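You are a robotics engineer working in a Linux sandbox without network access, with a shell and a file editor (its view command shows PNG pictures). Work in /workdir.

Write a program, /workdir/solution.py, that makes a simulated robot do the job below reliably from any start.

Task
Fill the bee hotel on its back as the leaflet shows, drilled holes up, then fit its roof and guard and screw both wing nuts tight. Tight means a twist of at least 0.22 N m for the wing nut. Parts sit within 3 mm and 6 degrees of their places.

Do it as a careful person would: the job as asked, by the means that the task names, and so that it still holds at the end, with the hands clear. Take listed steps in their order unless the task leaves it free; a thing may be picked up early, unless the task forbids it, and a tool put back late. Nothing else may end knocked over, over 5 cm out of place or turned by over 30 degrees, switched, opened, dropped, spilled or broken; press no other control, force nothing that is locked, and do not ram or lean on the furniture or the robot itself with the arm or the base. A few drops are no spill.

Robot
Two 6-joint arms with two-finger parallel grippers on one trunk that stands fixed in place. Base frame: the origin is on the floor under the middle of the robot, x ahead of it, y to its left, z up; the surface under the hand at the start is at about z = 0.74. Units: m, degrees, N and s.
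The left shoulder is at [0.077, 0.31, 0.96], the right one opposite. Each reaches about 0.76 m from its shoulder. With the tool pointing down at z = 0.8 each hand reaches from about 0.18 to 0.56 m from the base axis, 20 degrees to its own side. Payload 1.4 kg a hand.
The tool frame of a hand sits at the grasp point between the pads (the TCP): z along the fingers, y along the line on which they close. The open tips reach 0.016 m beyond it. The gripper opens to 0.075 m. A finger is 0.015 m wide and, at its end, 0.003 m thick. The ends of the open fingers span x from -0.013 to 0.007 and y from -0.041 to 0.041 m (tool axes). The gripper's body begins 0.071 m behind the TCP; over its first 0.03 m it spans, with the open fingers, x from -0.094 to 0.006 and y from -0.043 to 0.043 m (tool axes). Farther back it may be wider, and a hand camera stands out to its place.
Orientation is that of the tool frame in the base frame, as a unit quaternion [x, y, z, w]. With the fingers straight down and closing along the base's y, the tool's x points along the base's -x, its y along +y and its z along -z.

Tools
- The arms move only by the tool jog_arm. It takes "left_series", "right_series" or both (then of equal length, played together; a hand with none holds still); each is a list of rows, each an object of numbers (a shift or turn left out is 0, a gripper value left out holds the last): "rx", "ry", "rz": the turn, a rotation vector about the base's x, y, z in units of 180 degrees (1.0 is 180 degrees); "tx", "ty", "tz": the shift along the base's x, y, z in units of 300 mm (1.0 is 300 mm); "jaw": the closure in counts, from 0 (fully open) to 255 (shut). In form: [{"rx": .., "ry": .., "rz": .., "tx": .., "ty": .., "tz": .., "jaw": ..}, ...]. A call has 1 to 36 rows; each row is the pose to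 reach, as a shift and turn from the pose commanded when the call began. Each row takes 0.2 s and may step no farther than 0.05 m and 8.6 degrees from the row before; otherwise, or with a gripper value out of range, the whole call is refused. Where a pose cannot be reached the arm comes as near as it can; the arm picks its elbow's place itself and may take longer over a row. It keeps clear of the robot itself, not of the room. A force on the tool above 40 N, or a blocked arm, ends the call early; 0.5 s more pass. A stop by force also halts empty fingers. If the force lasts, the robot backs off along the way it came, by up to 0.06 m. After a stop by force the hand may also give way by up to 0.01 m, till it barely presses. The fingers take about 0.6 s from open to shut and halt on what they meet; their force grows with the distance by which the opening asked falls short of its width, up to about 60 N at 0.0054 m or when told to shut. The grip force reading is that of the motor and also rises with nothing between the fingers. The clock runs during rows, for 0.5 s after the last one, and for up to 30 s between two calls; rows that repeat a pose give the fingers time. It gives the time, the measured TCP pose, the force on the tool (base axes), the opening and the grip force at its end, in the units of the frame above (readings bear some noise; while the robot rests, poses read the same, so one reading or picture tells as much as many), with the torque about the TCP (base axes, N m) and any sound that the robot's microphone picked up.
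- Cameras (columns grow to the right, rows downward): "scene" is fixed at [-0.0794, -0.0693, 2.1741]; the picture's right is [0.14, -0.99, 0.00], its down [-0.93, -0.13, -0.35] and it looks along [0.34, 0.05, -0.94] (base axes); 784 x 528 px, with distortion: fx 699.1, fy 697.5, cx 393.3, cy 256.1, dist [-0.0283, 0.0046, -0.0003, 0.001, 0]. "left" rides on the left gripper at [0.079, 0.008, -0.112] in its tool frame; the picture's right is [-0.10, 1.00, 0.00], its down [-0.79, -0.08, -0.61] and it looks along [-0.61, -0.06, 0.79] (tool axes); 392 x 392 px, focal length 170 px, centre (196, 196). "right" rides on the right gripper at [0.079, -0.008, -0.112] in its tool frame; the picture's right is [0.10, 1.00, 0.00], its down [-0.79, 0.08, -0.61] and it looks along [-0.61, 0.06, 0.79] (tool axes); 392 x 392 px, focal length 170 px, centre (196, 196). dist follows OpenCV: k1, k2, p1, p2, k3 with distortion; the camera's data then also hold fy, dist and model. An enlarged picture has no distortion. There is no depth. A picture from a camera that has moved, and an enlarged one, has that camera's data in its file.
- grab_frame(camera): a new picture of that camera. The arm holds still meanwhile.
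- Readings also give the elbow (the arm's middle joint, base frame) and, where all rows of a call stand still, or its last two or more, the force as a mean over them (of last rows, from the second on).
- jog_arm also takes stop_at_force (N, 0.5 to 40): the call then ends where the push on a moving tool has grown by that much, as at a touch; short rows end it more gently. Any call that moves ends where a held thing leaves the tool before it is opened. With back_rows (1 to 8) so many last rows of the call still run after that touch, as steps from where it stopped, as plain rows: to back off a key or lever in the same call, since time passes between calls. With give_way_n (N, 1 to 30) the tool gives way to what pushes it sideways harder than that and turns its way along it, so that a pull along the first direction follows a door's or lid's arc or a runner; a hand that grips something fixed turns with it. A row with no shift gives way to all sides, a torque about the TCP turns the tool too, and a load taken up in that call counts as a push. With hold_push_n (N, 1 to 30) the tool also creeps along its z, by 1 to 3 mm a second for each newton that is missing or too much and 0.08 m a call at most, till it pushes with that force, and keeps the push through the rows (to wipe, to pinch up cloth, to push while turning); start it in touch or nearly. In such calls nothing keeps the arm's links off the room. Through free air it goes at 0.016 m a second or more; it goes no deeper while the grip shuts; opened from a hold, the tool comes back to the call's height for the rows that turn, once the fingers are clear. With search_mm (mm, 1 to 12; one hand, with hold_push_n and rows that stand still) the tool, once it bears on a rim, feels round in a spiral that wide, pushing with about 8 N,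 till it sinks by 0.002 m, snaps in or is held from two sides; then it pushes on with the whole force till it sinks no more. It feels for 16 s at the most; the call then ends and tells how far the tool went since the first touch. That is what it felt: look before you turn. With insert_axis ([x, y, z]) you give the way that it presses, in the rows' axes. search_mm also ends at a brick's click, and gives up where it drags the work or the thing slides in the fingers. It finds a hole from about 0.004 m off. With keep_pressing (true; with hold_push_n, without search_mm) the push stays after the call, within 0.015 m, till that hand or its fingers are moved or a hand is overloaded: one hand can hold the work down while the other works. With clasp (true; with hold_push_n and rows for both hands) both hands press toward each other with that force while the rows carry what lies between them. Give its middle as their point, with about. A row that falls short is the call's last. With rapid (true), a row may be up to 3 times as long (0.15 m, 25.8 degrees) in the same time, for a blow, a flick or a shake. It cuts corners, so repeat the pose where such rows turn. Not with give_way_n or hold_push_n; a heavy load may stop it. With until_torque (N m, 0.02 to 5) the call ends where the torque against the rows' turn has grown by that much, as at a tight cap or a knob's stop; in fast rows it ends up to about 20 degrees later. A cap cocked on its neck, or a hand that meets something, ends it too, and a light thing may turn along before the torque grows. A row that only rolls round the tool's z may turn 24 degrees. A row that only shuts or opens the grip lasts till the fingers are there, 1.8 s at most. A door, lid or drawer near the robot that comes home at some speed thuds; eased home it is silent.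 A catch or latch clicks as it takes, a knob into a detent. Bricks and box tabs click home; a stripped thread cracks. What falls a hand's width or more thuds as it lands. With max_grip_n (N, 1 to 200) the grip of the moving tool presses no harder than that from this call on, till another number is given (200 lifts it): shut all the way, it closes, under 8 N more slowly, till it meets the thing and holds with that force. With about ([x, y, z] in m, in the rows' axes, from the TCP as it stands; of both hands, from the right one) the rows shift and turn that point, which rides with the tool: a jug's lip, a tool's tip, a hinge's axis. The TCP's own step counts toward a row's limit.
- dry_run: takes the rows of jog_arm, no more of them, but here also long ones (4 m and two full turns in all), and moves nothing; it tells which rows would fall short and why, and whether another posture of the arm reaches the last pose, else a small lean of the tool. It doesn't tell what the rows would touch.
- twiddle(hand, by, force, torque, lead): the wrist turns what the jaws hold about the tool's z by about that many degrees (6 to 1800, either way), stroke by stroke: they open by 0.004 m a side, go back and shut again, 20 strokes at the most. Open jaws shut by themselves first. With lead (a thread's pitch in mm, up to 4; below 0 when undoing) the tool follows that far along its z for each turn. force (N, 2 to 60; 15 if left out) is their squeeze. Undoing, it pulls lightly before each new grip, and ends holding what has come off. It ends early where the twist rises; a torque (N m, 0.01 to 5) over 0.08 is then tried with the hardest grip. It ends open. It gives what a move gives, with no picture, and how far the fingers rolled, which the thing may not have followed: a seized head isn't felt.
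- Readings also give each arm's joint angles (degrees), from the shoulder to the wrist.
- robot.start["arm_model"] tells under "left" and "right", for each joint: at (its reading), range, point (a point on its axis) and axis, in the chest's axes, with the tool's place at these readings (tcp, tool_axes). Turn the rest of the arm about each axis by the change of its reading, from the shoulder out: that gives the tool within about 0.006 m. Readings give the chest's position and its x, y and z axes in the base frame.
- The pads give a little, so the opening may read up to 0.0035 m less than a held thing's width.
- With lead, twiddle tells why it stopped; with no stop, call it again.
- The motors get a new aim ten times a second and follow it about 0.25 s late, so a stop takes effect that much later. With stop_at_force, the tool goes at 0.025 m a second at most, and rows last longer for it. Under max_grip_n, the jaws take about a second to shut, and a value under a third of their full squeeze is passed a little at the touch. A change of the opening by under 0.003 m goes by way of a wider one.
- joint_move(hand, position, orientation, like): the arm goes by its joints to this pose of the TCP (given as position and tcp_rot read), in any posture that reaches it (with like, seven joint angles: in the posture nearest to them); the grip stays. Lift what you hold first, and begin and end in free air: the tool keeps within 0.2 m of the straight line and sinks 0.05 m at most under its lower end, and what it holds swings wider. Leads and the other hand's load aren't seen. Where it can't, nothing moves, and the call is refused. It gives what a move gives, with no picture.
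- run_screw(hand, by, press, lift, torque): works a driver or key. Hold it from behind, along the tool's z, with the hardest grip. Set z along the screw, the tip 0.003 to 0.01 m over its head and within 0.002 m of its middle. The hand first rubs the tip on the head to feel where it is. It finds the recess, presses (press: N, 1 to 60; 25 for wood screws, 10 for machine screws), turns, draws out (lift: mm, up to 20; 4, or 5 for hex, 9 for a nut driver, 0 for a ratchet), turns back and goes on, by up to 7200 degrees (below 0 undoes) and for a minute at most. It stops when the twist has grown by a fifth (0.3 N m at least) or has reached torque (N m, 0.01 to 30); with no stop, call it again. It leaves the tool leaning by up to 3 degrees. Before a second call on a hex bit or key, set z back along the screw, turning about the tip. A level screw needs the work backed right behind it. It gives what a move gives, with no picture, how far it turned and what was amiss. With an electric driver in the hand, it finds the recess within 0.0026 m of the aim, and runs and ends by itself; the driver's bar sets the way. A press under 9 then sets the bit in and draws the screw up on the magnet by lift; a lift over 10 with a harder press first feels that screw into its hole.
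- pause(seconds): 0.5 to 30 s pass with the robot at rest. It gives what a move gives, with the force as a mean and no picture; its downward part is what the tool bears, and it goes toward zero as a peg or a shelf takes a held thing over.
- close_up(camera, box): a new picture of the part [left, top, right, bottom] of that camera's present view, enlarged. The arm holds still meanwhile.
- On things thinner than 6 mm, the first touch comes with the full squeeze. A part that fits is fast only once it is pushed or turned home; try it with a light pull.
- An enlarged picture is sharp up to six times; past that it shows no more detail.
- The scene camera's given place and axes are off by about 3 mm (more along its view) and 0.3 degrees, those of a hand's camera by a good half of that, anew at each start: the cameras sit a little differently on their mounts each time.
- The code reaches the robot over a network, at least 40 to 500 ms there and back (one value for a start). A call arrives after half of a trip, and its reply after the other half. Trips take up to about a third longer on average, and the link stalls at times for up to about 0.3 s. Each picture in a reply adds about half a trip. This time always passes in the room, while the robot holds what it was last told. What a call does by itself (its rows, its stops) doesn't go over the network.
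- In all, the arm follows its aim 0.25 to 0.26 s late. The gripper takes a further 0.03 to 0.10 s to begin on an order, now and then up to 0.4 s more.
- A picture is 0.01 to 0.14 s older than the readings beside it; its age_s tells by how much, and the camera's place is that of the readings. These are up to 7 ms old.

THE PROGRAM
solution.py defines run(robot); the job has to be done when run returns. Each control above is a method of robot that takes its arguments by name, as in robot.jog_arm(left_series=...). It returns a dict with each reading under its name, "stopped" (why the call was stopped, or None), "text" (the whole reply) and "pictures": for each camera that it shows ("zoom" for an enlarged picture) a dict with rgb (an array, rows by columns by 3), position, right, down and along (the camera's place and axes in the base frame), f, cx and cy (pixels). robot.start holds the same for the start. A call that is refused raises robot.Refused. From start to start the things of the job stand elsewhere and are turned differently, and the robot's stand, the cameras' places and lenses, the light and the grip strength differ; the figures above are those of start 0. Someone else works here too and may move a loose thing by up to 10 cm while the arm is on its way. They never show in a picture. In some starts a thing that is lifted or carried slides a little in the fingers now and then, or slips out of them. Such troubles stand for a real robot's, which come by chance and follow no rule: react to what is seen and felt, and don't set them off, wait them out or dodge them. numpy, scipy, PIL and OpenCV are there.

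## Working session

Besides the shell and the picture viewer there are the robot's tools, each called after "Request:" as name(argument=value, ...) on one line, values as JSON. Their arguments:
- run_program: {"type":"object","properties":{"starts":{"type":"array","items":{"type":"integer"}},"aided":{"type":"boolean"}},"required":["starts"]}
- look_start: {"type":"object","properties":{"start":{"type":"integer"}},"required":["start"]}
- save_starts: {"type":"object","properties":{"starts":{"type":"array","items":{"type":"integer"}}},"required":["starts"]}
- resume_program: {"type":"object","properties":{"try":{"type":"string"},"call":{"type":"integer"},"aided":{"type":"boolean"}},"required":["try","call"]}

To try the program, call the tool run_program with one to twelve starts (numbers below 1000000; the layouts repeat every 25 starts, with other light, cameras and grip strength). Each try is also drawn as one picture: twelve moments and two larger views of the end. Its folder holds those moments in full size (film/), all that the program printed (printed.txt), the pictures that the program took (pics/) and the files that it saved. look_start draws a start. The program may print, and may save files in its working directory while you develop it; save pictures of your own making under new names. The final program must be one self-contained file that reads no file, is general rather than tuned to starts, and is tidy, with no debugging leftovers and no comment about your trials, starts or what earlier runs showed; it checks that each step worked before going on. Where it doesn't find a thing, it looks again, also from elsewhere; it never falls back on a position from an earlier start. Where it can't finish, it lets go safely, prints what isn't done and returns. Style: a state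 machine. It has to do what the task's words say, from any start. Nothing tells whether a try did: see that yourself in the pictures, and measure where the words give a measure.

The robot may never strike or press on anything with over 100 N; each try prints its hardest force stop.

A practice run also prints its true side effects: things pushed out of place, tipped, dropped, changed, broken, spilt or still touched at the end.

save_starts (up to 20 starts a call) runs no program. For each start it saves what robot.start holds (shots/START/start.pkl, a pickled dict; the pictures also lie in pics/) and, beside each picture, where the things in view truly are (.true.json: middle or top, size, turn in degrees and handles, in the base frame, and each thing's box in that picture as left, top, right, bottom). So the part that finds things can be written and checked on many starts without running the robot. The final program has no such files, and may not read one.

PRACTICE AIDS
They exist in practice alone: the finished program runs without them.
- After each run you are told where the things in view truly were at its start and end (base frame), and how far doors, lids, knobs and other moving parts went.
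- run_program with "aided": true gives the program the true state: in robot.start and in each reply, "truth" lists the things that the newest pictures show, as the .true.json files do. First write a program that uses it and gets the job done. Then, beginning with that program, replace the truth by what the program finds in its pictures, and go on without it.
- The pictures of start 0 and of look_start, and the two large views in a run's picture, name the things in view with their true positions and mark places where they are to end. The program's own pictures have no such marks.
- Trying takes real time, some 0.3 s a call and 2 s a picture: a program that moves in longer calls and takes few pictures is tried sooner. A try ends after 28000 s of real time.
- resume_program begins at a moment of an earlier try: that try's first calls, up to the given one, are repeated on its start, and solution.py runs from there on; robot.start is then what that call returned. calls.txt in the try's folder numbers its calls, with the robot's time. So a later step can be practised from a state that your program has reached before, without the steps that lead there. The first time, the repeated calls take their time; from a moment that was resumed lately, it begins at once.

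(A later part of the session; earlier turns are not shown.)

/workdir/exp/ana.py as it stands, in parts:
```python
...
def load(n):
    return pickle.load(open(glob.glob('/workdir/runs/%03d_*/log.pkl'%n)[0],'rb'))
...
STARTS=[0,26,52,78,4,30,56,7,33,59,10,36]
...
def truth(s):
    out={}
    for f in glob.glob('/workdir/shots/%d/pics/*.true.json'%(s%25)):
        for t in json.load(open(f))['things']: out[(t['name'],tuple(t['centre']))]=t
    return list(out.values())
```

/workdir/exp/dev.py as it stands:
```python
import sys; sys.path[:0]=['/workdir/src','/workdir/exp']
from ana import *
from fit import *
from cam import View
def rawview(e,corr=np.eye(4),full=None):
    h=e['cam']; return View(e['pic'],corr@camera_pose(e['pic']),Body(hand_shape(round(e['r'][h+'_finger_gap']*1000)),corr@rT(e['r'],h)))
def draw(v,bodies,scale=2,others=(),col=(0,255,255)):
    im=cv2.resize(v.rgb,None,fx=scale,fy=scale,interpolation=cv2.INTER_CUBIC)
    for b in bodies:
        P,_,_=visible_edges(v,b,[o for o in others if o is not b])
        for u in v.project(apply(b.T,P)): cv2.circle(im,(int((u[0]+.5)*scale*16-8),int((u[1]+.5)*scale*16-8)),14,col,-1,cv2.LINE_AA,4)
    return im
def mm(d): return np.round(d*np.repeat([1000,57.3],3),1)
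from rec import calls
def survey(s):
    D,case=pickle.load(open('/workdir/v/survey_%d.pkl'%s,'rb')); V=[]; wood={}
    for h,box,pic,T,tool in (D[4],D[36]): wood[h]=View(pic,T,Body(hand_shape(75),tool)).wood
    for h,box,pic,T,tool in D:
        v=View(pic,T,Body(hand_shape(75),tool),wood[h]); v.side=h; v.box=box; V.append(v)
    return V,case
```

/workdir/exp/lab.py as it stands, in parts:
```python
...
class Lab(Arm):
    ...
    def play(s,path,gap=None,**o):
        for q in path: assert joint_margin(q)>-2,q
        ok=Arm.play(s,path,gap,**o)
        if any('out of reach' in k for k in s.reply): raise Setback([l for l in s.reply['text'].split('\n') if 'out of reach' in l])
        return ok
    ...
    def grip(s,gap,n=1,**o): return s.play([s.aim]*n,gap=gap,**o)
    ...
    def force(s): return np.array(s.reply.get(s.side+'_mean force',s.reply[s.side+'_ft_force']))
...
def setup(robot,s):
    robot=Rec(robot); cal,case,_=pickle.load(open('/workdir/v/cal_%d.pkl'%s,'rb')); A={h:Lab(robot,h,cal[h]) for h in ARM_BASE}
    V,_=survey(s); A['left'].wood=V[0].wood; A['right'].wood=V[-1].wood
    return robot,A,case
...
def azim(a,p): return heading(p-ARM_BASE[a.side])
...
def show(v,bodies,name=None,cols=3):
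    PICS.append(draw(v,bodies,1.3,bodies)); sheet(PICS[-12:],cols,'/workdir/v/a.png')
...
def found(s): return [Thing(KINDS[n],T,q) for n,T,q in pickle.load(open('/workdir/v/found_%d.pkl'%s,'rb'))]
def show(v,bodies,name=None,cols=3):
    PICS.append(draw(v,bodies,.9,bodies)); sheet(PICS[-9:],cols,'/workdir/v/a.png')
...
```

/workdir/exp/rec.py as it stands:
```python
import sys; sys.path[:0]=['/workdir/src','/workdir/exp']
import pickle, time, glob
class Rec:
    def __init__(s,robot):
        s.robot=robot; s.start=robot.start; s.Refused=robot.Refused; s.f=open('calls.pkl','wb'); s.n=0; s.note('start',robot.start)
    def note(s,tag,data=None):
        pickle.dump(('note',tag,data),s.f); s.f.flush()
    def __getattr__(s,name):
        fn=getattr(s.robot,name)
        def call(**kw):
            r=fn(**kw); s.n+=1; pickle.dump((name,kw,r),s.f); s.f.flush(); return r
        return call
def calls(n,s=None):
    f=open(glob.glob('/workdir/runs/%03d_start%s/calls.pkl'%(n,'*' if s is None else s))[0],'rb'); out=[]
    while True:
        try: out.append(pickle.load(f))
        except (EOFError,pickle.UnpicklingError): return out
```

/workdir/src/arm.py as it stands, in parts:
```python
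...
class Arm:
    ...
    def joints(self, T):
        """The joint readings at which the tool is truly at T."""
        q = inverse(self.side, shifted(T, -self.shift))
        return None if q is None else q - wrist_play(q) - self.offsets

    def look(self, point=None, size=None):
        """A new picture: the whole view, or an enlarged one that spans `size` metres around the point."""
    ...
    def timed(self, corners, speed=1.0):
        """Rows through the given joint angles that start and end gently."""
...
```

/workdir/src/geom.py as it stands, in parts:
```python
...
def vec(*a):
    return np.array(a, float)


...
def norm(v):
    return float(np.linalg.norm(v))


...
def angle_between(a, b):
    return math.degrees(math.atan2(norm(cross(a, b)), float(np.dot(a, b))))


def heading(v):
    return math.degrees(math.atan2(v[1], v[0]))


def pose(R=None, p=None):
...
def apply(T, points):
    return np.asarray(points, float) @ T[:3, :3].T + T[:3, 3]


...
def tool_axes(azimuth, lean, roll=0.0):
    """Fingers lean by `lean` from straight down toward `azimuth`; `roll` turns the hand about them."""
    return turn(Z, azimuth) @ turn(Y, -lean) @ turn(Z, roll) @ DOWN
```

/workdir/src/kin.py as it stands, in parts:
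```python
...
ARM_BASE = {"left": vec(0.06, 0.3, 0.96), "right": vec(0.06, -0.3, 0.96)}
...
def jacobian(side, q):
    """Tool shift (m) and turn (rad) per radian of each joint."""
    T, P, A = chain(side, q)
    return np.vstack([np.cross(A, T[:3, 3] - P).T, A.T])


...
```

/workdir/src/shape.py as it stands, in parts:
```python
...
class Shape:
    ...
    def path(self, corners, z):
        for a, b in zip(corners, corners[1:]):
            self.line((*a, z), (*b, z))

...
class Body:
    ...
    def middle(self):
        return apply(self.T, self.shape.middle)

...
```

```bash
cd /workdir; cat runs/023_start7/printed.txt | head -30; ls runs/023_start7 runs/023_start7/film; tail -8 runs/023_start7/calls.txt | cut -c1-200
```

```text
first t 260.1 None q6 85.5 lag 0.3 [-0.02, -0.02, 0.06] [1.4 0.2 1.5] [ -0.5   1.6 -10.4] 0.0139
   nut [ -0.3  -0.3 -11.2] 0.59 0.9
0 t 276.2 None q6 85.2 lag 0.6 [-0.03, -0.12, 0.07] [-1.6 -0.2 -0.2] [  1.8   2.6 -10.9] 0.0143
   nut [ -0.4  -0.5 -11.2] 0.63 6.0
1 t 293.0 None q6 85.5 lag 0.4 [0.01, -0.05, 0.09] [ 2.1 -0.3 -0.2] [  1.    1.8 -12.2] 0.0131
   nut [ -0.7  -0.9 -12. ] 0.39 2.8
2 t 307.9 None q6 85.5 lag 0.3 [-0.06, 0.14, 0.09] [3.5 0.5 2.7] [  1.3   2.5 -11.9] 0.0135
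   nut [ -0.5  -0.9 -12.8] 0.37 2.9
3 t 324.4 None q6 85.3 lag 0.5 [-0.07, 0.06, 0.1] [4.1 0.9 0.5] [  2.9   2.5 -11.6] 0.0134
   nut [ -0.7  -1.3 -12.4] 0.38 2.8
4 t 338.6 None q6 85.2 lag 0.6 [-0.07, -0.03, 0.0] [ 0.8 -0.8  1.8] [  1.8   2.2 -13.3] 0.0134
   nut [ -0.9  -1.  -12.8] 0.36 1.5
5 t 354.6 None q6 85.5 lag 0.3 [-0.02, -0.02, 0.09] [ 3.3  0.7 -0.4] [  1.7   2.1 -13.2] 0.0136
   nut [ -0.5  -1.1 -13.9] 0.38 0.9
6 t 371.7 None q6 85.2 lag 0.6 [-0.09, -0.04, 0.05] [ 1.8 -0.7  1.1] [  2.2   2.2 -13.8] 0.0134
   nut [ -0.9  -0.8 -15.1] 0.38 1.6
7 t 387.2 None q6 85.5 lag 0.4 [0.03, 0.07, 0.05] [ 1.2 -0.6  1.3] [  1.3   1.9 -13.2] 0.0136
   nut [ -0.9  -1.  -15.2] 0.34 2.1
8 t 404.8 None q6 85.4 lag 0.5 [-0.08, 0.0, 0.08] [1.5 0.4 1.2] [  2.    2.2 -15. ] 0.0134
   nut [ -0.6  -1.2 -15.1] 0.38 2.9
9 t 420.7 None q6 85.5 lag 0.3 [-0.16, 0.01, 0.07] [3.1 1.4 1.7] [  2.9   2.9 -15.6] 0.0135
   nut [ -0.7  -1.3 -15.4] 0.38 3.2
10 t 437.5 None q6 85.2 lag 0.6 [-0.04, -0.03, 0.07] [-1.3 -3.1  0.6] [  2.4   2.4 -15.7] 0.0137
   nut [ -0.7  -1.3 -15.8] 0.36 1.7
11 t 452.3 stopped in row 19 (right hand): the torque grew by the amount asked; the commanded pose is now the measured one q6 35.2 lag 0.0 [-0.08, -0.02, -0.03] [-1.5  0.1  0. ] [  0.8   3.5 -16.7] 0.0136
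clock: 452.3
left_position: [0.2077, 0.5585, 1.0098]
left_tcp_rot: [-0.5, 0.866, 0.002, 0.005]
left_ft_force: [-0.2, 0.2, -0.5]
left_wrist_torque: [-0.02, -0.01, 0.04]
runs/023_start7:
calls.pkl
calls.txt
film
film.png
pics
printed.txt
solution.py

runs/023_start7/film:
00_256s.png
01_276s.png
02_293s.png
03_309s.png
04_326s.png
05_343s.png
06_343s.png
07_363s.png
08_387s.png
09_408s.png
10_438s.png
11_452s.png
221 429.4 s jog_arm
222 437.5 s jog_arm
223 438.6 s jog_arm
224 441.2 s jog_arm
225 442.3 s jog_arm
226 442.5 s close_up
227 445.7 s jog_arm
228 452.3 s jog_arm
```

View /workdir/v/a.png

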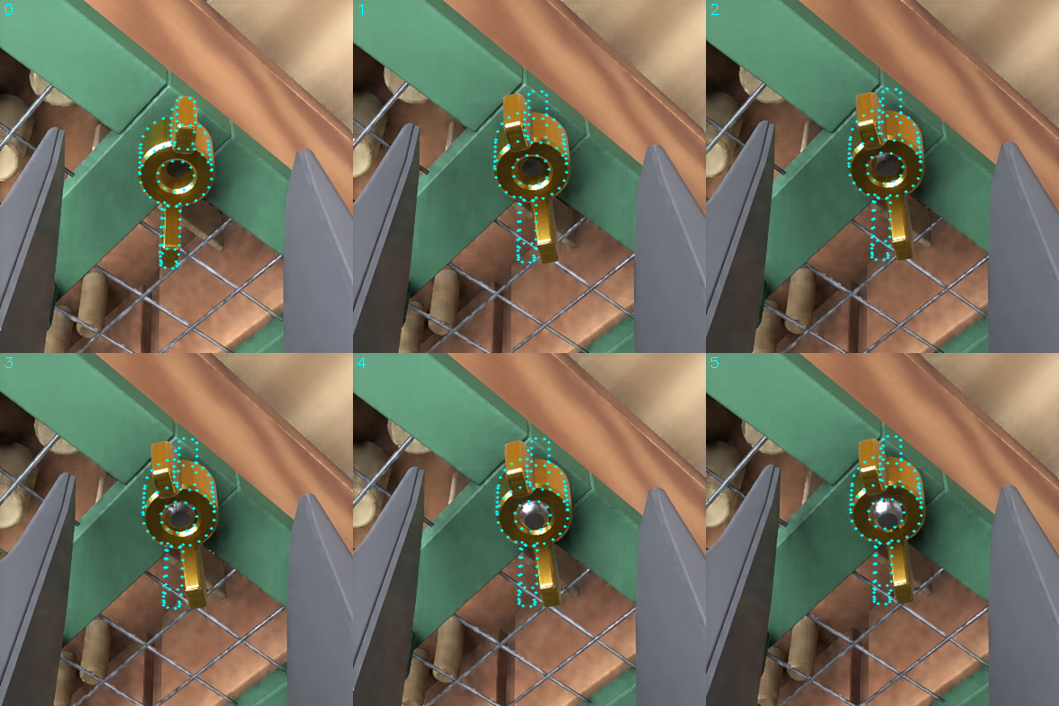

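```bash
cd /workdir
cat > solution.py <<'E'
import sys; sys.path[:0]=['/workdir/src','/workdir/exp']
from lab import *
def run(robot):
    robot,A,case=setup(robot,7); a=A['right']
    held,case,a.sag,a.aim,sx=pickle.load(open('/workdir/v/state3.pkl','rb'))
    stud=apply(case,sx); az=azim(a,stud)
    z=(a.T@held)[2,3]-stud[2]
    at=lambda roll,z:pose(tool_axes(az,0,-roll)@held[:3,:3],stud+z*Z)@inv(held)
    def roll(r0,r1,z,step,rest=0,**o):
        n=int(abs(r1-r0)/step+.99); L=np.array([a.joints(at(r,z)) for r in np.linspace(r0,r1,n+1)]); 
        P=L[1:]+a.sag; return a.play(list(P)+[P[-1]]*rest,**o)
    def report(k):
        print(k,'t %.1f'%a.reply['clock'],a.reply['stopped'],'q6 %.1f'%a.q[5],a.aim-a.q,a.reply['right_wrist_torque'],a.force(),(apply(inv(case),(a.T@held)[:3,3])-sx)*1000,a.gap,[l for l in a.reply['text'].split('\n') if 'sound' in l or 'crack' in l or 'hear' in l])
    r=a.q[5]-a.joints(at(0,z))[5]; report(r)
    a.grip(0,max_grip_n=50)
    for k in range(16):
        roll(r,r+4,z,4,rest=2); r+=4; report(round(r))
        if k%3==0:
            v=a.look(stud,.09); show(v,[])
E
```

```text
(no output)
```

Request:
resume_program(try="023_start7", call=228)

```text
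start 7: the program ran to its end; ended at 478 s after 23 calls; force stops 0; side effects: hotel nut0 is still touched; picture: runs/024_start7/film.png
truly, at the start (base frame, m): hotel case middle [0.367, -0.019, 0.787], turned -91.0 degrees; long divider middle [0.555, 0.29, 0.777], turned -90.0 degrees; short divider middle [0.5, 0.29, 0.777], turned -90.0 degrees; bamboo cane middle [0.352, 0.181, 0.777], turned 74.0 degrees; bamboo cane middle [0.451, 0.29, 0.777], turned 155.0 degrees; bamboo cane middle [0.468, 0.429, 0.748], turned -179.0 degrees; bamboo cane middle [0.582, 0.203, 0.777], turned 94.0 degrees; bamboo cane middle [0.372, 0.439, 0.769], turned -159.0 degrees; bamboo cane middle [0.553, -0.107, 0.769], turned -127.0 degrees; nesting tube middle [0.371, 0.482, 0.769], turned -19.0 degrees; nesting tube middle [0.25, 0.018, 0.769], turned 111.0 degrees; nesting tube middle [0.566, 0.041, 0.751], turned -5.0 degrees; nesting tube middle [0.679, 0.282, 0.769], turned -114.0 degrees; drilled block middle [0.649, 0.389, 0.769], turned -161.0 degrees; drilled block middle [0.463, 0.122, 0.777], turned 85.0 degrees; birch log middle [0.411, 0.372, 0.777], turned -158.0 degrees
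truly, at the end (base frame, m): hotel case middle [0.386, -0.024, 0.787], turned -115.0 degrees; long divider middle [0.555, 0.29, 0.777], turned -90.0 degrees; short divider middle [0.5, 0.29, 0.777], turned -90.0 degrees; bamboo cane middle [0.352, 0.181, 0.777], turned 74.0 degrees; bamboo cane middle [0.451, 0.29, 0.777], turned 155.0 degrees; bamboo cane middle [0.468, 0.429, 0.748], turned -179.0 degrees; bamboo cane middle [0.582, 0.203, 0.777], turned 94.0 degrees; bamboo cane middle [0.372, 0.439, 0.769], turned -159.0 degrees; bamboo cane middle [0.553, -0.107, 0.769], turned -127.0 degrees; nesting tube middle [0.371, 0.482, 0.769], turned -19.0 degrees; nesting tube middle [0.25, 0.018, 0.769], turned 111.0 degrees; nesting tube middle [0.566, 0.041, 0.751], turned -5.0 degrees; nesting tube middle [0.679, 0.282, 0.769], turned -114.0 degrees; drilled block middle [0.649, 0.389, 0.769], turned -161.0 degrees; drilled block middle [0.463, 0.122, 0.777], turned 85.0 degrees; birch log middle [0.411, 0.372, 0.777], turned -158.0 degrees
32.671978403543186 t 452.3 stopped in row 19 (right hand): the torque grew by the amount asked; the commanded pose is now the measured one q6 35.2 [ 0.1 -0.   0.  -0.   0.   0. ] [-0.09, -0.01, -0.01] [-2.   0.   0.1] [  1.4   4.  -16.7] 0.0134 []
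37 t 454.6 None q6 35.3 [ 0.2  0.3 -0.3  0.7 -0.7  0. ] [0.11, 0.03, -0.06] [-1.9 -1.4 -0.2] [  1.2   3.  -16.4] 0.0133 []
41 t 456.3 None q6 37.1 [-0.1  0.   0.1  0.6 -0.7  1.9] [-0.03, -0.14, 0.17] [1.4 0.3 0.1] [  0.5   3.1 -16.4] 0.0133 []
45 t 457.7 None q6 40.6 [-0.1 -0.1  0.3  0.3 -0.8  2. ] [-0.07, -0.16, 0.22] [2.4 0.6 2.1] [  1.1   3.2 -16.3] 0.0133 []
49 t 459.0 None q6 44.0 [-0.  -0.3  0.6  0.2 -0.8  2.3] [-0.08, 0.03, 0.19] [3.  1.  0.4] [  1.1   3.6 -16.5] 0.0133 []
53 t 460.8 None q6 47.8 [-0.2 -0.1  0.3  0.2 -1.1  2.2] [0.04, 0.07, 0.24] [3.3 0.5 1.9] [  1.7   2.5 -16.3] 0.0133 []
57 t 462.1 None q6 50.9 [-0.3 -0.3  0.6 -0.  -1.1  2.8] [-0.22, -0.05, 0.27] [3.2 0.6 1. ] [  1.6   2.1 -16.5] 0.0133 []
61 t 463.4 None q6 54.6 [-0.1 -0.1  0.3  0.  -1.   2.8] [-0.14, -0.07, 0.26] [2.6 0.7 0.4] [  2.4   1.4 -16.4] 0.0133 []
65 t 465.3 None q6 57.9 [-0.2 -0.2  0.5 -0.1 -1.1  3.3] [-0.12, -0.02, 0.32] [2.3 0.3 0.8] [  2.7   1.1 -16.4] 0.0133 []
69 t 466.6 None q6 61.6 [-0.2 -0.1  0.4 -0.2 -1.1  3.3] [-0.23, -0.07, 0.35] [2.  0.2 1.2] [  2.9  -0.1 -16.4] 0.0134 []
73 t 467.9 None q6 66.3 [-0.4 -0.2  0.4 -0.5 -1.   2.5] [-0.1, -0.33, 0.29] [-1.   0.4  0.4] [  2.   -1.5 -16.6] 0.0134 []
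77 t 469.9 None q6 69.4 [-0.3 -0.1  0.2 -0.4 -0.9  3.2] [-0.02, -0.11, 0.35] [2.1 0.4 0.9] [  2.3  -2.3 -16.5] 0.0134 []
81 t 471.2 None q6 73.0 [-0.4 -0.1  0.3 -0.6 -0.8  3.5] [-0.12, -0.11, 0.33] [1.2 0.8 1.1] [  1.8  -3.5 -16.3] 0.0134 []
85 t 472.5 None q6 77.6 [-0.5  0.1  0.  -0.7 -0.7  2.8] [-0.08, 0.09, 0.31] [2.6 1.1 1.2] [  1.5  -5.5 -16.2] 0.0134 []
89 t 474.6 None q6 80.7 [-0.6  0.   0.  -0.7 -0.5  3.6] [-0.07, 0.0, 0.37] [1.5 0.9 1.3] [  1.2  -6.5 -16.4] 0.0134 []
93 t 475.9 None q6 85.3 [-0.6 -0.1  0.1 -0.8 -0.3  3. ] [-0.07, -0.14, 0.33] [-0.6  1.4  0.4] [ -0.1  -6.5 -16.4] 0.0134 []
97 t 477.3 None q6 89.2 [-0.6 -0.2  0.3 -1.  -0.1  3.1] [-0.25, -0.08, 0.35] [0.8 2.4 0.3] [ -0.8  -6.9 -16.3] 0.0134 []
```

```bash
cd /workdir; cat runs/024_start7/printed.txt | head -30
```

```text
32.671978403543186 t 452.3 stopped in row 19 (right hand): the torque grew by the amount asked; the commanded pose is now the measured one q6 35.2 [ 0.1 -0.   0.  -0.   0.   0. ] [-0.09, -0.01, -0.01] [-2.   0.   0.1] [  1.4   4.  -16.7] 0.0134 []
37 t 454.6 None q6 35.3 [ 0.2  0.3 -0.3  0.7 -0.7  0. ] [0.11, 0.03, -0.06] [-1.9 -1.4 -0.2] [  1.2   3.  -16.4] 0.0133 []
41 t 456.3 None q6 37.1 [-0.1  0.   0.1  0.6 -0.7  1.9] [-0.03, -0.14, 0.17] [1.4 0.3 0.1] [  0.5   3.1 -16.4] 0.0133 []
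45 t 457.7 None q6 40.6 [-0.1 -0.1  0.3  0.3 -0.8  2. ] [-0.07, -0.16, 0.22] [2.4 0.6 2.1] [  1.1   3.2 -16.3] 0.0133 []
49 t 459.0 None q6 44.0 [-0.  -0.3  0.6  0.2 -0.8  2.3] [-0.08, 0.03, 0.19] [3.  1.  0.4] [  1.1   3.6 -16.5] 0.0133 []
53 t 460.8 None q6 47.8 [-0.2 -0.1  0.3  0.2 -1.1  2.2] [0.04, 0.07, 0.24] [3.3 0.5 1.9] [  1.7   2.5 -16.3] 0.0133 []
57 t 462.1 None q6 50.9 [-0.3 -0.3  0.6 -0.  -1.1  2.8] [-0.22, -0.05, 0.27] [3.2 0.6 1. ] [  1.6   2.1 -16.5] 0.0133 []
61 t 463.4 None q6 54.6 [-0.1 -0.1  0.3  0.  -1.   2.8] [-0.14, -0.07, 0.26] [2.6 0.7 0.4] [  2.4   1.4 -16.4] 0.0133 []
65 t 465.3 None q6 57.9 [-0.2 -0.2  0.5 -0.1 -1.1  3.3] [-0.12, -0.02, 0.32] [2.3 0.3 0.8] [  2.7   1.1 -16.4] 0.0133 []
69 t 466.6 None q6 61.6 [-0.2 -0.1  0.4 -0.2 -1.1  3.3] [-0.23, -0.07, 0.35] [2.  0.2 1.2] [  2.9  -0.1 -16.4] 0.0134 []
73 t 467.9 None q6 66.3 [-0.4 -0.2  0.4 -0.5 -1.   2.5] [-0.1, -0.33, 0.29] [-1.   0.4  0.4] [  2.   -1.5 -16.6] 0.0134 []
77 t 469.9 None q6 69.4 [-0.3 -0.1  0.2 -0.4 -0.9  3.2] [-0.02, -0.11, 0.35] [2.1 0.4 0.9] [  2.3  -2.3 -16.5] 0.0134 []
81 t 471.2 None q6 73.0 [-0.4 -0.1  0.3 -0.6 -0.8  3.5] [-0.12, -0.11, 0.33] [1.2 0.8 1.1] [  1.8  -3.5 -16.3] 0.0134 []
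85 t 472.5 None q6 77.6 [-0.5  0.1  0.  -0.7 -0.7  2.8] [-0.08, 0.09, 0.31] [2.6 1.1 1.2] [  1.5  -5.5 -16.2] 0.0134 []
89 t 474.6 None q6 80.7 [-0.6  0.   0.  -0.7 -0.5  3.6] [-0.07, 0.0, 0.37] [1.5 0.9 1.3] [  1.2  -6.5 -16.4] 0.0134 []
93 t 475.9 None q6 85.3 [-0.6 -0.1  0.1 -0.8 -0.3  3. ] [-0.07, -0.14, 0.33] [-0.6  1.4  0.4] [ -0.1  -6.5 -16.4] 0.0134 []
97 t 477.3 None q6 89.2 [-0.6 -0.2  0.3 -1.  -0.1  3.1] [-0.25, -0.08, 0.35] [0.8 2.4 0.3] [ -0.8  -6.9 -16.3] 0.0134 []
```

```bash
cd /workdir; cat > exp/t20.py <<'E'
from dev import *
from calib import *
np.set_printoptions(precision=2,suppress=True)
# joint stiffness: J^T W against the command's lead, from recorded calls (command rebuilt from the rows)
class R: pass
import re
rows=[]
for l in open('/workdir/runs/024_start7/printed.txt'):
    m=re.findall(r'\[([^\]]*)\]',l)
    if len(m)>3: rows.append(np.array(m[0].split(),float))
C=[c for c in calls(24) if c[0]=='jog_arm'][1:]
T=[]
for c,lag in zip(C,rows[1:]):
    r=c[2]; q=np.array(r['right_joint angles'])[[0,1,3,4,5,6]]
    W=np.r_[r.get('right_mean force',r['right_ft_force']),r['right_wrist_torque']]
    T.append(np.r_[jacobian('right',q).T@W,lag]); print(T[-1][:6],lag)
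T=np.array(T)
print([np.polyfit(np.radians(T[:,6+j]),T[:,j],1) for j in range(6)])
E
OMP_NUM_THREADS=1 python exp/t20.py; for n in 8 9 10 11; do echo $n; head -c 600 runs/0$(printf %02d $n)_start*/printed.txt; done
```

```text
[-0.1   0.33  0.82  0.53 -0.06  0.  ] [ 0.2  0.3 -0.3  0.7 -0.7  0. ]
[-0.03 -0.32 -0.62 -0.44  0.16 -0.15] [-0.1  0.   0.1  0.6 -0.7  1.9]
[-0.1  -1.11 -1.36 -0.63  0.2  -0.18] [-0.1 -0.1  0.3  0.3 -0.8  2. ]
[-0.14 -0.45 -1.09 -0.67  0.15 -0.12] [-0.  -0.3  0.6  0.2 -0.8  2.3]
[-0.28 -1.   -1.46 -0.68  0.07 -0.17] [-0.2 -0.1  0.3  0.2 -1.1  2.2]
[-0.22 -0.66 -1.24 -0.67  0.36 -0.21] [-0.3 -0.3  0.6 -0.  -1.1  2.8]
[-0.08 -0.44 -0.98 -0.61  0.25 -0.2 ] [-0.1 -0.1  0.3  0.  -1.   2.8]
[-0.08 -0.48 -0.88 -0.47  0.23 -0.27] [-0.2 -0.2  0.5 -0.1 -1.1  3.3]
[ 0.01 -0.58 -0.86 -0.38  0.31 -0.31] [-0.2 -0.1  0.4 -0.2 -1.1  3.3]
[ 0.62 -0.31 -0.11 -0.08  0.07 -0.31] [-0.4 -0.2  0.4 -0.5 -1.   2.5]
[ 0.02 -0.62 -1.   -0.57  0.14 -0.28] [-0.3 -0.1  0.2 -0.4 -0.9  3.2]
[ 0.33 -0.6  -0.82 -0.39  0.08 -0.27] [-0.4 -0.1  0.3 -0.6 -0.8  3.5]
[ 0.1  -0.62 -1.16 -0.57  0.02 -0.19] [-0.5  0.1  0.  -0.7 -0.7  2.8]
[ 0.32 -0.61 -0.89 -0.39 -0.01 -0.29] [-0.6  0.   0.  -0.7 -0.5  3.6]
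[ 0.87 -0.23 -0.22 -0.13 -0.16 -0.32] [-0.6 -0.1  0.1 -0.8 -0.3  3. ]
[ 0.88 -0.26 -0.69 -0.4  -0.05 -0.28] [-0.6 -0.2  0.3 -1.  -0.1  3.1]
[array([-67.88,  -0.19]), array([50.23, -0.42]), array([-77.11,  -0.44]), array([ 3.17, -0.4 ]), array([-21.3 ,  -0.19]), array([-4.94,  0.01])]
8
9
right hand out of reach, approached as far as the arm can row 8 (row 8: the arm would meet the robot's body; short by 0.028 m and 7.0 degrees)
right hand out of reach, approached as far as the arm can row 3 (row 3: the arm would meet the robot's body; short by 0.008 m and 4.0 degrees)
right hand out of reach, approached as far as the arm can row 2 (row 2: the arm would meet the robot's body; short by 0.019 m and 3.0 degrees)
right hand out of reach, approached as far as the arm can row 13 (row 13: the arm would meet the robot's body; short by 0.01 m and 7.0 degrees)
set()
10
[ -5.4  59.1  31.6  73.2 103.3  35.7] 40.0
41.8 [ -5.4  60.2  30.2  74.  103.3  35.6] [-1.9, -0.2, -0.4]
43.7 [ -5.4  60.3  30.2  74.  103.3  35.6] [-1.6, -0.5, -0.6]
45.6 [ -5.4  60.3  30.1  74.  103.3  35.6] [-0.8, -0.4, -0.4]
47.4 [ -5.4  60.3  30.1  74.  103.3  35.6] [-1.4, 0.2, -0.9]
52.6 [ -5.5  58.5  35.5  71.5 103.1  35.8] [-7.2, -0.5, -1.7]
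54.1 [ -5.5  58.5  34.9  71.5 103.1  35.8] [-5.7, 0.1, -1.6]
55.6 [ -5.5  58.6  34.8  71.5 103.1  35.8] [-6.3, 0.0, -1.7]
57.2 [ -5.5  58.6  34.8  71.5 103.1  35.8] [-5.6, 1.0, -1.1]
65.2 [ -5.4  59.6  34.   72.6 103.2  35.9] [-7.0, 0.2, -2.4]
66.711
y [  -2.3121   34.7001  146.872  -116.7064   81.2363   77.0038]
left hand out of reach, approached as far as the arm can row 18 (row 18: joint 4 at its end (1 is at the shoulder); short by 0.023 m and 7.0 degrees)
y2 [  14.1323   41.7945  143.6837 -120.4526   96.1517 -109.9422]
left hand out of reach, approached as far as the arm can row 2 (row 2: joint 4 at its end (1 is at the shoulder); short by 0.005 m and 5.0 degrees)
x [   8.6499   25.401   151.3346 -111.5621   91.1782  -17.6299]
left hand out of reach, approached as far as the arm can row 1 (row 1: joint 4 at its end (1 is at the should
```

```bash
cd /workdir; cat > solution.py <<'E'
import sys; sys.path[:0]=['/workdir/src','/workdir/exp']
from lab import *
K=np.radians(vec(80,80,80,10,10,5))
def run(robot):
    robot,A,case=setup(robot,7); a=A['right']
    held,case,a.sag,a.aim,sx=pickle.load(open('/workdir/v/state3.pkl','rb'))
    stud=apply(case,sx); az=azim(a,stud)
    def report(k):
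        W=np.r_[a.force(),a.reply['right_wrist_torque']]
        print(k,'t %.1f'%a.reply['clock'],a.reply['stopped'],'q6 %.1f'%a.q[5],a.aim-a.q,np.round(jacobian('right',a.q).T@W,2).tolist(),a.reply['right_wrist_torque'],a.force(),(apply(inv(case),(a.T@held)[:3,3])-sx)*1000,'%.1f'%angle_between(a.T[:3,2],-Z),a.gap,[l for l in a.reply['text'].split('\n') if 'sound' in l or 'crack' in l or 'hear' in l])
    a.grip(0,max_grip_n=60)
    def push(F,t):
        c=a.q+a.sag+jacobian('right',a.q).T@vec(0,0,-F,0,0,-t)/K
        a.play(a.timed([a.aim,c],.3)+[c]*3); report((F,t))
    push(4,0); push(8,0); push(12,0.1)
    for t in (.2,.3,.4,.5,.7,.9):
        for k in range(3): push(12 if t<.6 else 18,t)
        v=a.look(stud,.12); show(v,[])
        if a.q[5]>100: break
E
```

```text
(no output)
```

Request:
resume_program(try="023_start7", call=228)

```text
start 7: the program ran to its end; ended at 497 s after 28 calls; force stops 0; side effects: hotel nut0 is still touched; picture: runs/025_start7/film.png
truly, at the start (base frame, m): hotel case middle [0.367, -0.019, 0.787], turned -91.0 degrees; long divider middle [0.555, 0.29, 0.777], turned -90.0 degrees; short divider middle [0.5, 0.29, 0.777], turned -90.0 degrees; bamboo cane middle [0.352, 0.181, 0.777], turned 74.0 degrees; bamboo cane middle [0.451, 0.29, 0.777], turned 155.0 degrees; bamboo cane middle [0.468, 0.429, 0.748], turned -179.0 degrees; bamboo cane middle [0.582, 0.203, 0.777], turned 94.0 degrees; bamboo cane middle [0.372, 0.439, 0.769], turned -159.0 degrees; bamboo cane middle [0.553, -0.107, 0.769], turned -127.0 degrees; nesting tube middle [0.371, 0.482, 0.769], turned -19.0 degrees; nesting tube middle [0.25, 0.018, 0.769], turned 111.0 degrees; nesting tube middle [0.566, 0.041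, 0.751], turned -5.0 degrees; nesting tube middle [0.679, 0.282, 0.769], turned -114.0 degrees; drilled block middle [0.649, 0.389, 0.769], turned -161.0 degrees; drilled block middle [0.463, 0.122, 0.777], turned 85.0 degrees; birch log middle [0.411, 0.372, 0.777], turned -158.0 degrees
truly, at the end (base frame, m): hotel case middle [0.367, -0.02, 0.787], turned -92.0 degrees; long divider middle [0.555, 0.29, 0.777], turned -90.0 degrees; short divider middle [0.5, 0.29, 0.777], turned -90.0 degrees; bamboo cane middle [0.352, 0.181, 0.777], turned 74.0 degrees; bamboo cane middle [0.451, 0.29, 0.777], turned 155.0 degrees; bamboo cane middle [0.468, 0.429, 0.748], turned -179.0 degrees; bamboo cane middle [0.582, 0.203, 0.777], turned 94.0 degrees; bamboo cane middle [0.372, 0.439, 0.769], turned -159.0 degrees; bamboo cane middle [0.553, -0.107, 0.769], turned -127.0 degrees; nesting tube middle [0.371, 0.482, 0.769], turned -19.0 degrees; nesting tube middle [0.25, 0.018, 0.769], turned 111.0 degrees; nesting tube middle [0.566, 0.041, 0.751], turned -5.0 degrees; nesting tube middle [0.679, 0.282, 0.769], turned -114.0 degrees; drilled block middle [0.649, 0.389, 0.769], turned -161.0 degrees; drilled block middle [0.463, 0.122, 0.777], turned 85.0 degrees; birch log middle [0.411, 0.372, 0.777], turned -158.0 degrees
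18] [-0.7 -1.4 11.8] [  1.2   3.5 -18.6] 1.3 0.0133 []
(12, 0.3) t 467.4 None q6 39.1 [-0.   2.7  2.1 -1.7  1.4  2.1] [-0.04, -3.35, -1.68, 0.51, -0.13, -0.23] [0.01, 0.0, 0.18] [-0.8 -1.3 10.1] [  1.3   3.5 -18.6] 1.2 0.0132 []
(12, 0.3) t 469.2 None q6 40.3 [ 0.   2.9  1.9 -1.5  1.4  2.1] [0.09, -4.11, -2.85, -0.05, -0.4, -0.15] [0.11, 0.15, 0.2] [ 1.3  0.5 11.6] [  1.5   3.7 -18.3] 1.3 0.0132 []
(12, 0.4) t 471.6 None q6 42.1 [-0.   2.8  2.  -1.6  1.4  2.7] [0.0, -4.28, -2.61, 0.14, -0.07, -0.22] [-0.04, -0.17, 0.2] [ 0.1 -0.6 12.1] [  1.9   3.8 -18.5] 1.4 0.0132 []
(12, 0.4) t 473.6 None q6 44.1 [-0.1  2.8  2.  -1.6  1.4  2.5] [-0.07, -4.16, -2.55, 0.12, -0.07, -0.24] [-0.01, -0.15, 0.22] [ 0.3 -0.7 11.7] [  1.6   3.8 -18.5] 1.6 0.0133 []
(12, 0.4) t 475.6 None q6 45.8 [-0.1  2.8  2.  -1.7  1.4  2.8] [-0.19, -4.07, -2.44, 0.22, 0.04, -0.35] [-0.07, -0.09, 0.3] [ 0.5 -1.3 11.7] [  1.9   3.7 -18.5] 1.9 0.0133 []
(12, 0.5) t 478.0 None q6 48.6 [-0.1  2.8  2.  -1.8  1.4  2.9] [0.16, -3.83, -2.04, 0.36, -0.36, -0.3] [0.2, -0.07, 0.26] [-0.9 -1.  11.1] [  2.3   3.9 -18.7] 2.2 0.0133 []
(12, 0.5) t 480.0 None q6 51.2 [-0.1  2.7  2.  -1.8  1.6  3.1] [-0.01, -3.52, -1.56, 0.61, -0.29, -0.42] [0.23, -0.02, 0.32] [-1.4 -2.1 10.6] [  2.3   3.8 -18.9] 2.5 0.0133 []
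(12, 0.5) t 481.9 None q6 53.6 [-0.1  2.8  2.  -1.8  1.6  3.3] [-0.23, -3.58, -1.59, 0.7, -0.03, -0.52] [0.06, -0.01, 0.39] [-0.9 -2.7 11. ] [  2.4   3.7 -18.9] 2.8 0.0133 []
(18, 0.7) t 484.8 None q6 58.0 [-0.3  4.3  2.6 -2.3  2.4  3.7] [-0.16, -6.25, -4.04, -0.04, -0.37, -0.42] [0.24, -0.11, 0.41] [ 1.3 -1.  17.2] [  2.8   3.5 -19.7] 3.3 0.0133 []
(18, 0.7) t 487.0 None q6 62.1 [-0.2  4.4  2.7 -2.5  2.6  4. ] [-0.02, -6.25, -3.75, 0.23, -0.43, -0.41] [0.2, -0.11, 0.37] [ 0.2 -1.2 17.7] [  3.3   3.7 -20. ] 3.8 0.0132 []
(18, 0.7) t 489.1 None q6 65.9 [-0.3  4.4  2.7 -2.4  2.7  4.3] [-0.02, -6.46, -4.05, 0.05, -0.4, -0.46] [0.21, -0.18, 0.44] [ 0.7 -1.1 18. ] [  3.5   3.5 -20.1] 4.3 0.0132 []
(18, 0.9) t 492.2 None q6 71.7 [-0.5  4.4  2.6 -2.7  2.5  4.6] [-0.09, -5.93, -3.34, 0.49, -0.47, -0.63] [0.28, 0.07, 0.54] [-0.1 -2.1 17.4] [  3.9   3.3 -20.1] 5.1 0.0132 []
(18, 0.9) t 494.5 None q6 76.8 [-0.3  4.2  2.9 -2.8  2.8  5.5] [0.23, -5.82, -3.25, 0.56, -0.42, -0.88] [0.17, 0.1, 0.78] [-0.1 -1.9 17.3] [  4.5   3.3 -20.3] 5.9 0.0133 []
(18, 0.9) t 496.8 None q6 81.7 [-0.4  4.4  2.7 -2.6  2.8  5.8] [0.42, -6.43, -4.02, 0.13, -0.48, -0.7] [0.13, -0.1, 0.67] [ 0.4 -0.6 18.2] [  5.    3.2 -20.1] 6.5 0.0135 []
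```

```bash
cd /workdir; cat runs/025_start7/printed.txt | head -12
```

```text
(4, 0) t 455.0 None q6 35.3 [ 0.1  0.7  0.8 -0.5  0.4 -0.1] [0.2, -1.08, -0.56, 0.15, -0.08, 0.06] [-0.08, -0.04, -0.05] [-0.6  0.4  3.2] [  1.4   3.9 -17. ] 1.3 0.0132 []
(8, 0) t 456.9 None q6 35.3 [ 0.1  1.8  1.3 -0.8  0.8 -0.1] [-0.08, -2.64, -1.85, -0.03, -0.13, 0.07] [-0.04, 0.05, -0.04] [0.8 0.5 7.5] [  1.5   3.9 -17.5] 1.3 0.0132 []
(12, 0.1) t 458.8 None q6 35.4 [ 0.   2.7  2.  -1.3  1.3  0.9] [-0.09, -4.35, -3.17, -0.14, -0.22, 0.09] [-0.1, 0.13, -0.03] [ 1.8  1.1 12.3] [  1.6   3.8 -18.2] 1.3 0.0132 []
(12, 0.2) t 460.6 None q6 35.9 [-0.   2.8  2.  -1.4  1.4  1.6] [-0.17, -4.21, -2.96, 0.01, -0.07, -0.1] [-0.17, 0.14, 0.12] [ 1.8  0.3 12.2] [  1.5   3.7 -18.3] 1.3 0.0132 []
(12, 0.2) t 462.1 None q6 36.4 [-0.   2.8  2.  -1.5  1.4  1.7] [-0.17, -3.49, -1.6, 0.67, -0.2, -0.24] [0.11, 0.08, 0.17] [-1.1 -1.9 10.8] [  1.5   3.5 -18.4] 1.3 0.0132 []
(12, 0.2) t 463.6 None q6 36.7 [-0.   2.7  2.1 -1.5  1.4  1.8] [-0.15, -3.47, -1.66, 0.58, -0.02, -0.23] [-0.04, -0.04, 0.16] [-0.9 -1.7 10.6] [  1.4   3.5 -18.5] 1.2 0.0133 []
(12, 0.3) t 465.7 None q6 37.9 [-0.1  2.7  2.1 -1.6  1.3  2.1] [-0.11, -3.9, -2.0, 0.55, -0.09, -0.24] [-0.03, -0.01, 0.18] [-0.7 -1.4 11.8] [  1.2   3.5 -18.6] 1.3 0.0133 []
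(12, 0.3) t 467.4 None q6 39.1 [-0.   2.7  2.1 -1.7  1.4  2.1] [-0.04, -3.35, -1.68, 0.51, -0.13, -0.23] [0.01, 0.0, 0.18] [-0.8 -1.3 10.1] [  1.3   3.5 -18.6] 1.2 0.0132 []
(12, 0.3) t 469.2 None q6 40.3 [ 0.   2.9  1.9 -1.5  1.4  2.1] [0.09, -4.11, -2.85, -0.05, -0.4, -0.15] [0.11, 0.15, 0.2] [ 1.3  0.5 11.6] [  1.5   3.7 -18.3] 1.3 0.0132 []
(12, 0.4) t 471.6 None q6 42.1 [-0.   2.8  2.  -1.6  1.4  2.7] [0.0, -4.28, -2.61, 0.14, -0.07, -0.22] [-0.04, -0.17, 0.2] [ 0.1 -0.6 12.1] [  1.9   3.8 -18.5] 1.4 0.0132 []
(12, 0.4) t 473.6 None q6 44.1 [-0.1  2.8  2.  -1.6  1.4  2.5] [-0.07, -4.16, -2.55, 0.12, -0.07, -0.24] [-0.01, -0.15, 0.22] [ 0.3 -0.7 11.7] [  1.6   3.8 -18.5] 1.6 0.0133 []
(12, 0.4) t 475.6 None q6 45.8 [-0.1  2.8  2.  -1.7  1.4  2.8] [-0.19, -4.07, -2.44, 0.22, 0.04, -0.35] [-0.07, -0.09, 0.3] [ 0.5 -1.3 11.7] [  1.9   3.7 -18.5] 1.9 0.0133 []
```

```bash
cd /workdir
cat > exp/t21.py <<'E'
from dev import *
from kin import *
print({k for c in calls(25) if c[0]=='jog_arm' for k in c[2]})
print([c[2]['text'][-200:] for c in calls(25) if c[0]=='jog_arm'][-1])
import collections
tl=collections.defaultdict(list)
for s in STARTS:
    out=[]
    for t in truth(s):
        c=vec(*t['centre']); r=min(norm((c-b)[:2]) for b in ARM_BASE.values())
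        tl[t['name']].append(round(t['tilt']))
        if t['name']=='hotel case': out.append('case(%.2f,%.2f,%d)'%(c[0],c[1],t['yaw']))
        elif 'long' in t['name']: out.append('div(%.2f,%.2f)'%(c[0],c[1]))
        elif (r>.6 and 'div' not in t['name']) or t['tilt']>3: out.append('%s(%.2f,%.2f r%.2f t%d)'%(t['name'].split()[-1],c[0],c[1],r,t['tilt']))
    print(s,*out)
for k,v in tl.items(): print(k,collections.Counter(v).most_common())
from lab import found
for s in STARTS: print(s,*['%s(%.2f,%.2f r%.2f y%d t%d)'%(t.kind.name.split()[-1],*t.middle[:2],min(norm((t.middle-b)[:2]) for b in ARM_BASE.values()),heading(t.T[:3,0]),angle_between(t.T[:3,2],Z)) for t in found(s) if t.kind.name in('roof','guard','wing nut')])
E
OMP_NUM_THREADS=1 python exp/t21.py
```

```text
{'left_finger_gap', 'left_tcp_rot', 'right_tcp_rot', 'left_ft_force', 'left_position', "right joints allow a turn about the tool's z of", 'right_grasp_force', 'right_ft_force', 'right_finger_gap', 'left_mean force', 'right_mean force', 'chest position', 'right_position', 'left_joint angles', 'pictures', 'clock', 'left_elbow', 'stopped', 'right_elbow', 'right_wrist_torque', 'left_grasp_force', 'left_wrist_torque', 'text', 'right_joint angles', 'chest axes'}
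[0.1925, -0.2224, 1.1867]
right joints allow a turn about the tool's z of: [30.0, -210.0]
chest position: [-0.0002, -0.0, 0.9598]
chest axes: [[1.0, 0.0, 0.0002], [0.0, 1.0, 0.0], [-0.0002, 0.0, 1.0]]
0 case(0.50,-0.04,89) div(0.60,0.29) cane(0.41,0.06 r0.43 t90) log(0.72,0.25 r0.67 t0)
26 case(0.46,0.04,-141) div(0.56,0.39) tube(0.69,0.41 r0.64 t0) block(0.37,0.50 r0.37 t17) log(0.67,0.33 r0.61 t0)
52 case(0.48,0.05,-104) div(0.60,0.39) tube(0.36,0.53 r0.38 t90) tube(0.48,0.53 r0.48 t90) block(0.67,0.32 r0.61 t0)
78 case(0.48,-0.01,-90) div(0.60,0.34) cane(0.68,0.27 r0.62 t0) block(0.29,0.45 r0.28 t11)
4 case(0.40,0.04,-29) div(0.60,0.39) tube(0.49,0.14 r0.46 t90) tube(0.27,0.16 r0.25 t90) tube(0.70,0.32 r0.64 t0) log(0.60,0.17 r0.55 t12)
30 case(0.39,-0.01,-122) div(0.60,0.34) cane(0.54,0.47 r0.51 t90) tube(0.28,0.13 r0.28 t90) tube(0.69,0.38 r0.64 t0) block(0.43,0.49 r0.42 t90)
56 case(0.48,-0.06,-90) div(0.60,0.29) block(0.61,0.06 r0.60 t9) log(0.78,0.27 r0.72 t0)
7 case(0.37,-0.02,-91) div(0.56,0.29) cane(0.47,0.43 r0.43 t90) tube(0.57,0.04 r0.57 t90) tube(0.68,0.28 r0.62 t0)
33 case(0.49,0.08,-91) div(0.66,0.39) tube(0.73,0.36 r0.67 t0) log(0.69,0.01 r0.69 t0)
59 case(0.45,-0.06,15) div(0.60,0.29) cane(0.58,-0.00 r0.60 t0) block(0.73,0.24 r0.67 t0) log(0.50,0.08 r0.49 t19)
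10 case(0.45,0.02,94) div(0.60,0.34) tube(0.29,0.48 r0.29 t90) block(0.56,0.48 r0.53 t90)
36 case(0.39,-0.06,-171) div(0.60,0.29) cane(0.80,0.22 r0.75 t0) block(0.49,0.40 r0.45 t16) log(0.66,0.20 r0.61 t11)
hotel case [(0, 12)]
long divider [(0, 12)]
short divider [(0, 12)]
bamboo cane [(0, 69), (90, 3)]
nesting tube [(0, 41), (90, 7)]
drilled block [(0, 18), (90, 2), (17, 1), (11, 1), (9, 1), (16, 1)]
birch log [(0, 9), (12, 1), (19, 1), (11, 1)]
0 guard(0.36,-0.34 r0.30 y12 t3) roof(0.57,-0.28 r0.51 y-85 t0) nut(0.44,-0.50 r0.43 y136 t0)
26 guard(0.34,-0.25 r0.29 y0 t3) roof(0.59,-0.32 r0.53 y154 t4) nut(0.23,-0.38 r0.19 y44 t0) nut(0.57,-0.17 r0.52 y98 t0)
52 guard(0.42,-0.16 r0.39 y7 t4) roof(0.54,-0.43 r0.49 y165 t7) nut(0.35,-0.32 r0.29 y151 t0)
78 guard(0.48,-0.20 r0.43 y79 t2) roof(0.61,-0.41 r0.57 y172 t0) nut(0.40,-0.37 r0.34 y155 t0) nut(0.41,-0.54 r0.42 y138 t8)
4 guard(0.39,-0.24 r0.33 y114 t1) roof(0.57,-0.37 r0.52 y-109 t0) nut(0.45,-0.42 r0.41 y3 t92) nut(0.54,-0.10 r0.52 y-116 t106)
30 guard(0.41,-0.23 r0.35 y17 t3) roof(0.64,-0.33 r0.58 y-39 t3) nut(0.53,-0.51 r0.51 y60 t0)
56 guard(0.44,-0.28 r0.38 y101 t3) roof(0.54,-0.51 r0.52 y-100 t4) nut(0.29,-0.43 r0.26 y87 t0) nut(0.34,-0.49 r0.33 y34 t0)
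7 guard(0.44,-0.22 r0.39 y175 t9) roof(0.58,-0.45 r0.54 y179 t0) nut(0.45,-0.49 r0.43 y61 t0) nut(0.24,-0.39 r0.20 y-87 t106)
33 guard(0.42,-0.19 r0.38 y165 t2) roof(0.66,-0.30 r0.60 y107 t0) nut(0.55,-0.35 r0.49 y-8 t0) nut(0.46,-0.43 r0.42 y-3 t0)
59 guard(0.42,-0.32 r0.36 y90 t0) roof(0.61,-0.39 r0.55 y-132 t0) nut(0.54,-0.23 r0.49 y45 t0)
10 guard(0.38,-0.19 r0.34 y150 t2) roof(0.61,-0.35 r0.55 y-118 t0) nut(0.29,-0.35 r0.23 y-79 t119) nut(0.35,-0.47 r0.34 y160 t0)
36 guard(0.35,-0.26 r0.29 y172 t6) roof(0.56,-0.42 r0.51 y77 t0) nut(0.47,-0.48 r0.44 y123 t0) nut(0.39,-0.50 r0.39 y50 t0)
```

```bash
cd /workdir; cat exp/t7.py; cat runs/015_start7/solution.py; python -c "
import json;d=json.load(open('shots/0/pics/000_scene.true.json')) if __import__('os').path.exists('shots/0/pics/000_scene.true.json') else None;print(type(d), (d.keys() if isinstance(d,dict) else d[-1]))"; ls shots/0 shots/0/* start0/pics
```

```text
from dev import *
from plan import *
import time
S=case_shape(); P,Tn=top_outline(S,RIM)
def find_case(v):
    p=Plan([v],0.812,(0.2,-0.3),(0.75,0.3),0.003)
    red=np.clip((p.chroma[...,0]-0.5*p.chroma[...,1]-0.02)/0.06,0,1)
    p.edges=cv2.GaussianBlur(p.edges,(0,0),0.7)
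    yaws=np.arange(0,180,6); sc=np.array([p.outline_score(P@turn(Z,a).T,Tn@turn(Z,a).T)+0.5*p.mean_over(red,patch(.08,.07,.004)@turn(Z,a).T) for a in yaws])
    fs=[]
    for val,ij in peaks(sc.max(0),3,3):
        a=yaws[sc[:,ij[0],ij[1]].argmax()]
        for k in range(4):
            G=pose(turn(Z,a+90*k),p.place(ij)-RIM*Z); f=fit_edges([v],S,G,spread(.02,.012,3,5),.008); f=fit_edges([v],S,G,spread(.02,.012,3,5),.004,start=f.T); fs.append(f)
    fs.sort(key=lambda f:-f.quality); return fs,red
if __name__=='__main__':
  ims=[]
  for s in STARTS[:12]:
    t=[t for t in truth(s) if t['name']=='hotel case'][0]; R=turn(Z,t['yaw']); W=pose(R,vec(*t['centre'][:2],.74)-R@vec(0,.0045,0))
    zs=[e for e in loads(12,s) if e['kind']=='pic']
    for k in (1,8):
        t0=time.time(); v=rawview(zs[k]); fs,red=find_case(v); f=fs[0]
        other=[g.quality for g in fs if abs(difference(g.T,f.T)[5])>1]
        print(s,k,'%.2f %.2f seen %.2f'%(f.quality,max(other),f.seen),mm(difference(f.T,W)),'%.2f'%(time.time()-t0))
        ims.append((red[::-1,::-1]*255).astype(np.uint8))
  sheet(ims,8,scale=.7)
import sys; sys.path[:0]=['/workdir/src','/workdir/exp']
from rec import *
from calib import *
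from t7 import find_case,S
def cam_at(h,r,az,lean,z,roll=0):
    R=tool_axes(az*-MIRROR[h],lean,roll); a=math.radians(az*-MIRROR[h]); c=ARM_BASE[h]+r*vec(math.cos(a),math.sin(a),0); c[2]=z
    return pose(R,c-R@vec(.079,0,-.113))
VIEWS=[(15,-25,-60,.27),(35,-20,45,.3),(10,0,0,.26),(40,0,0,.32),(35,20,-45,.3),(15,25,60,.27)]
SURVEY=[(.27,-55,-5,1.09),(.32,-35,5,1.08),(.36,-40,25,1.06),(.36,-12,25,1.06),(.36,15,25,1.06),(.32,15,5,1.08),(.26,35,-5,1.09),(.24,-5,-5,1.09)]
def run(robot):
    robot=Rec(robot); A={h:Arm(robot,h) for h in ARM_BASE}; sight=[]; case=None
    park={h:a.joints(cam_at(h,.22,60,0,1.12)) for h,a in A.items()}
    for h,a in A.items(): a.jump(park[h])
    for h,a in A.items():
        a.travel([a.joints(cam_at(h,.32,-35,5,1.08))],rest=5)
        v=a.look(); f=find_case(v)[0][0]; G=f.T
        for k,(lean,side,roll,d) in enumerate(VIEWS):
            q=viewpoint(a,G[:3,3]+.05*Z,d,lean,side,roll)
            if q is None: continue
            ok=a.travel([q],rest=6); v=a.look(G[:3,3]+.05*Z,.3)
            f=find_case(v)[0][0]; f=fit_edges([v],S,f.T,spread(.02,.02,5,5),.002)
            robot.note('calib',(h,a.q.copy(),a.camera,v.T,f.T,f.quality,f.seen,f.information,ok))
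            if f.quality>.6: sight.append(Sighting(a,v,f))
        a.travel([park[h]],rest=0)
    case,res=calibrate(list(A.values()),sight); robot.note('result',(case,res,{h:(a.offsets,a.mount) for h,a in A.items()}))
    for h,a in A.items():
        for s in SURVEY:
            a.travel([a.joints(cam_at(h,*s))],rest=5)
            for box in (None,[0,0,196,196],[98,0,294,196],[196,0,392,196]):
                v=a.look() if box is None else a.crop(box); robot.note('survey',(h,box,v.T,a.T))
        a.travel([park[h]],rest=0)
<class 'dict'> dict_keys(['time_s', 'things'])
shots/0/start.pkl

shots/0:
pics
start.pkl

shots/0/pics:
000_left.json
000_left.png
000_left.true.json
000_right.json
000_right.png
000_right.true.json
000_scene.json
000_scene.png
000_scene.true.json

start0/pics:
000_left.json
000_left.png
000_right.json
000_right.png
000_scene.json
000_scene.png
```

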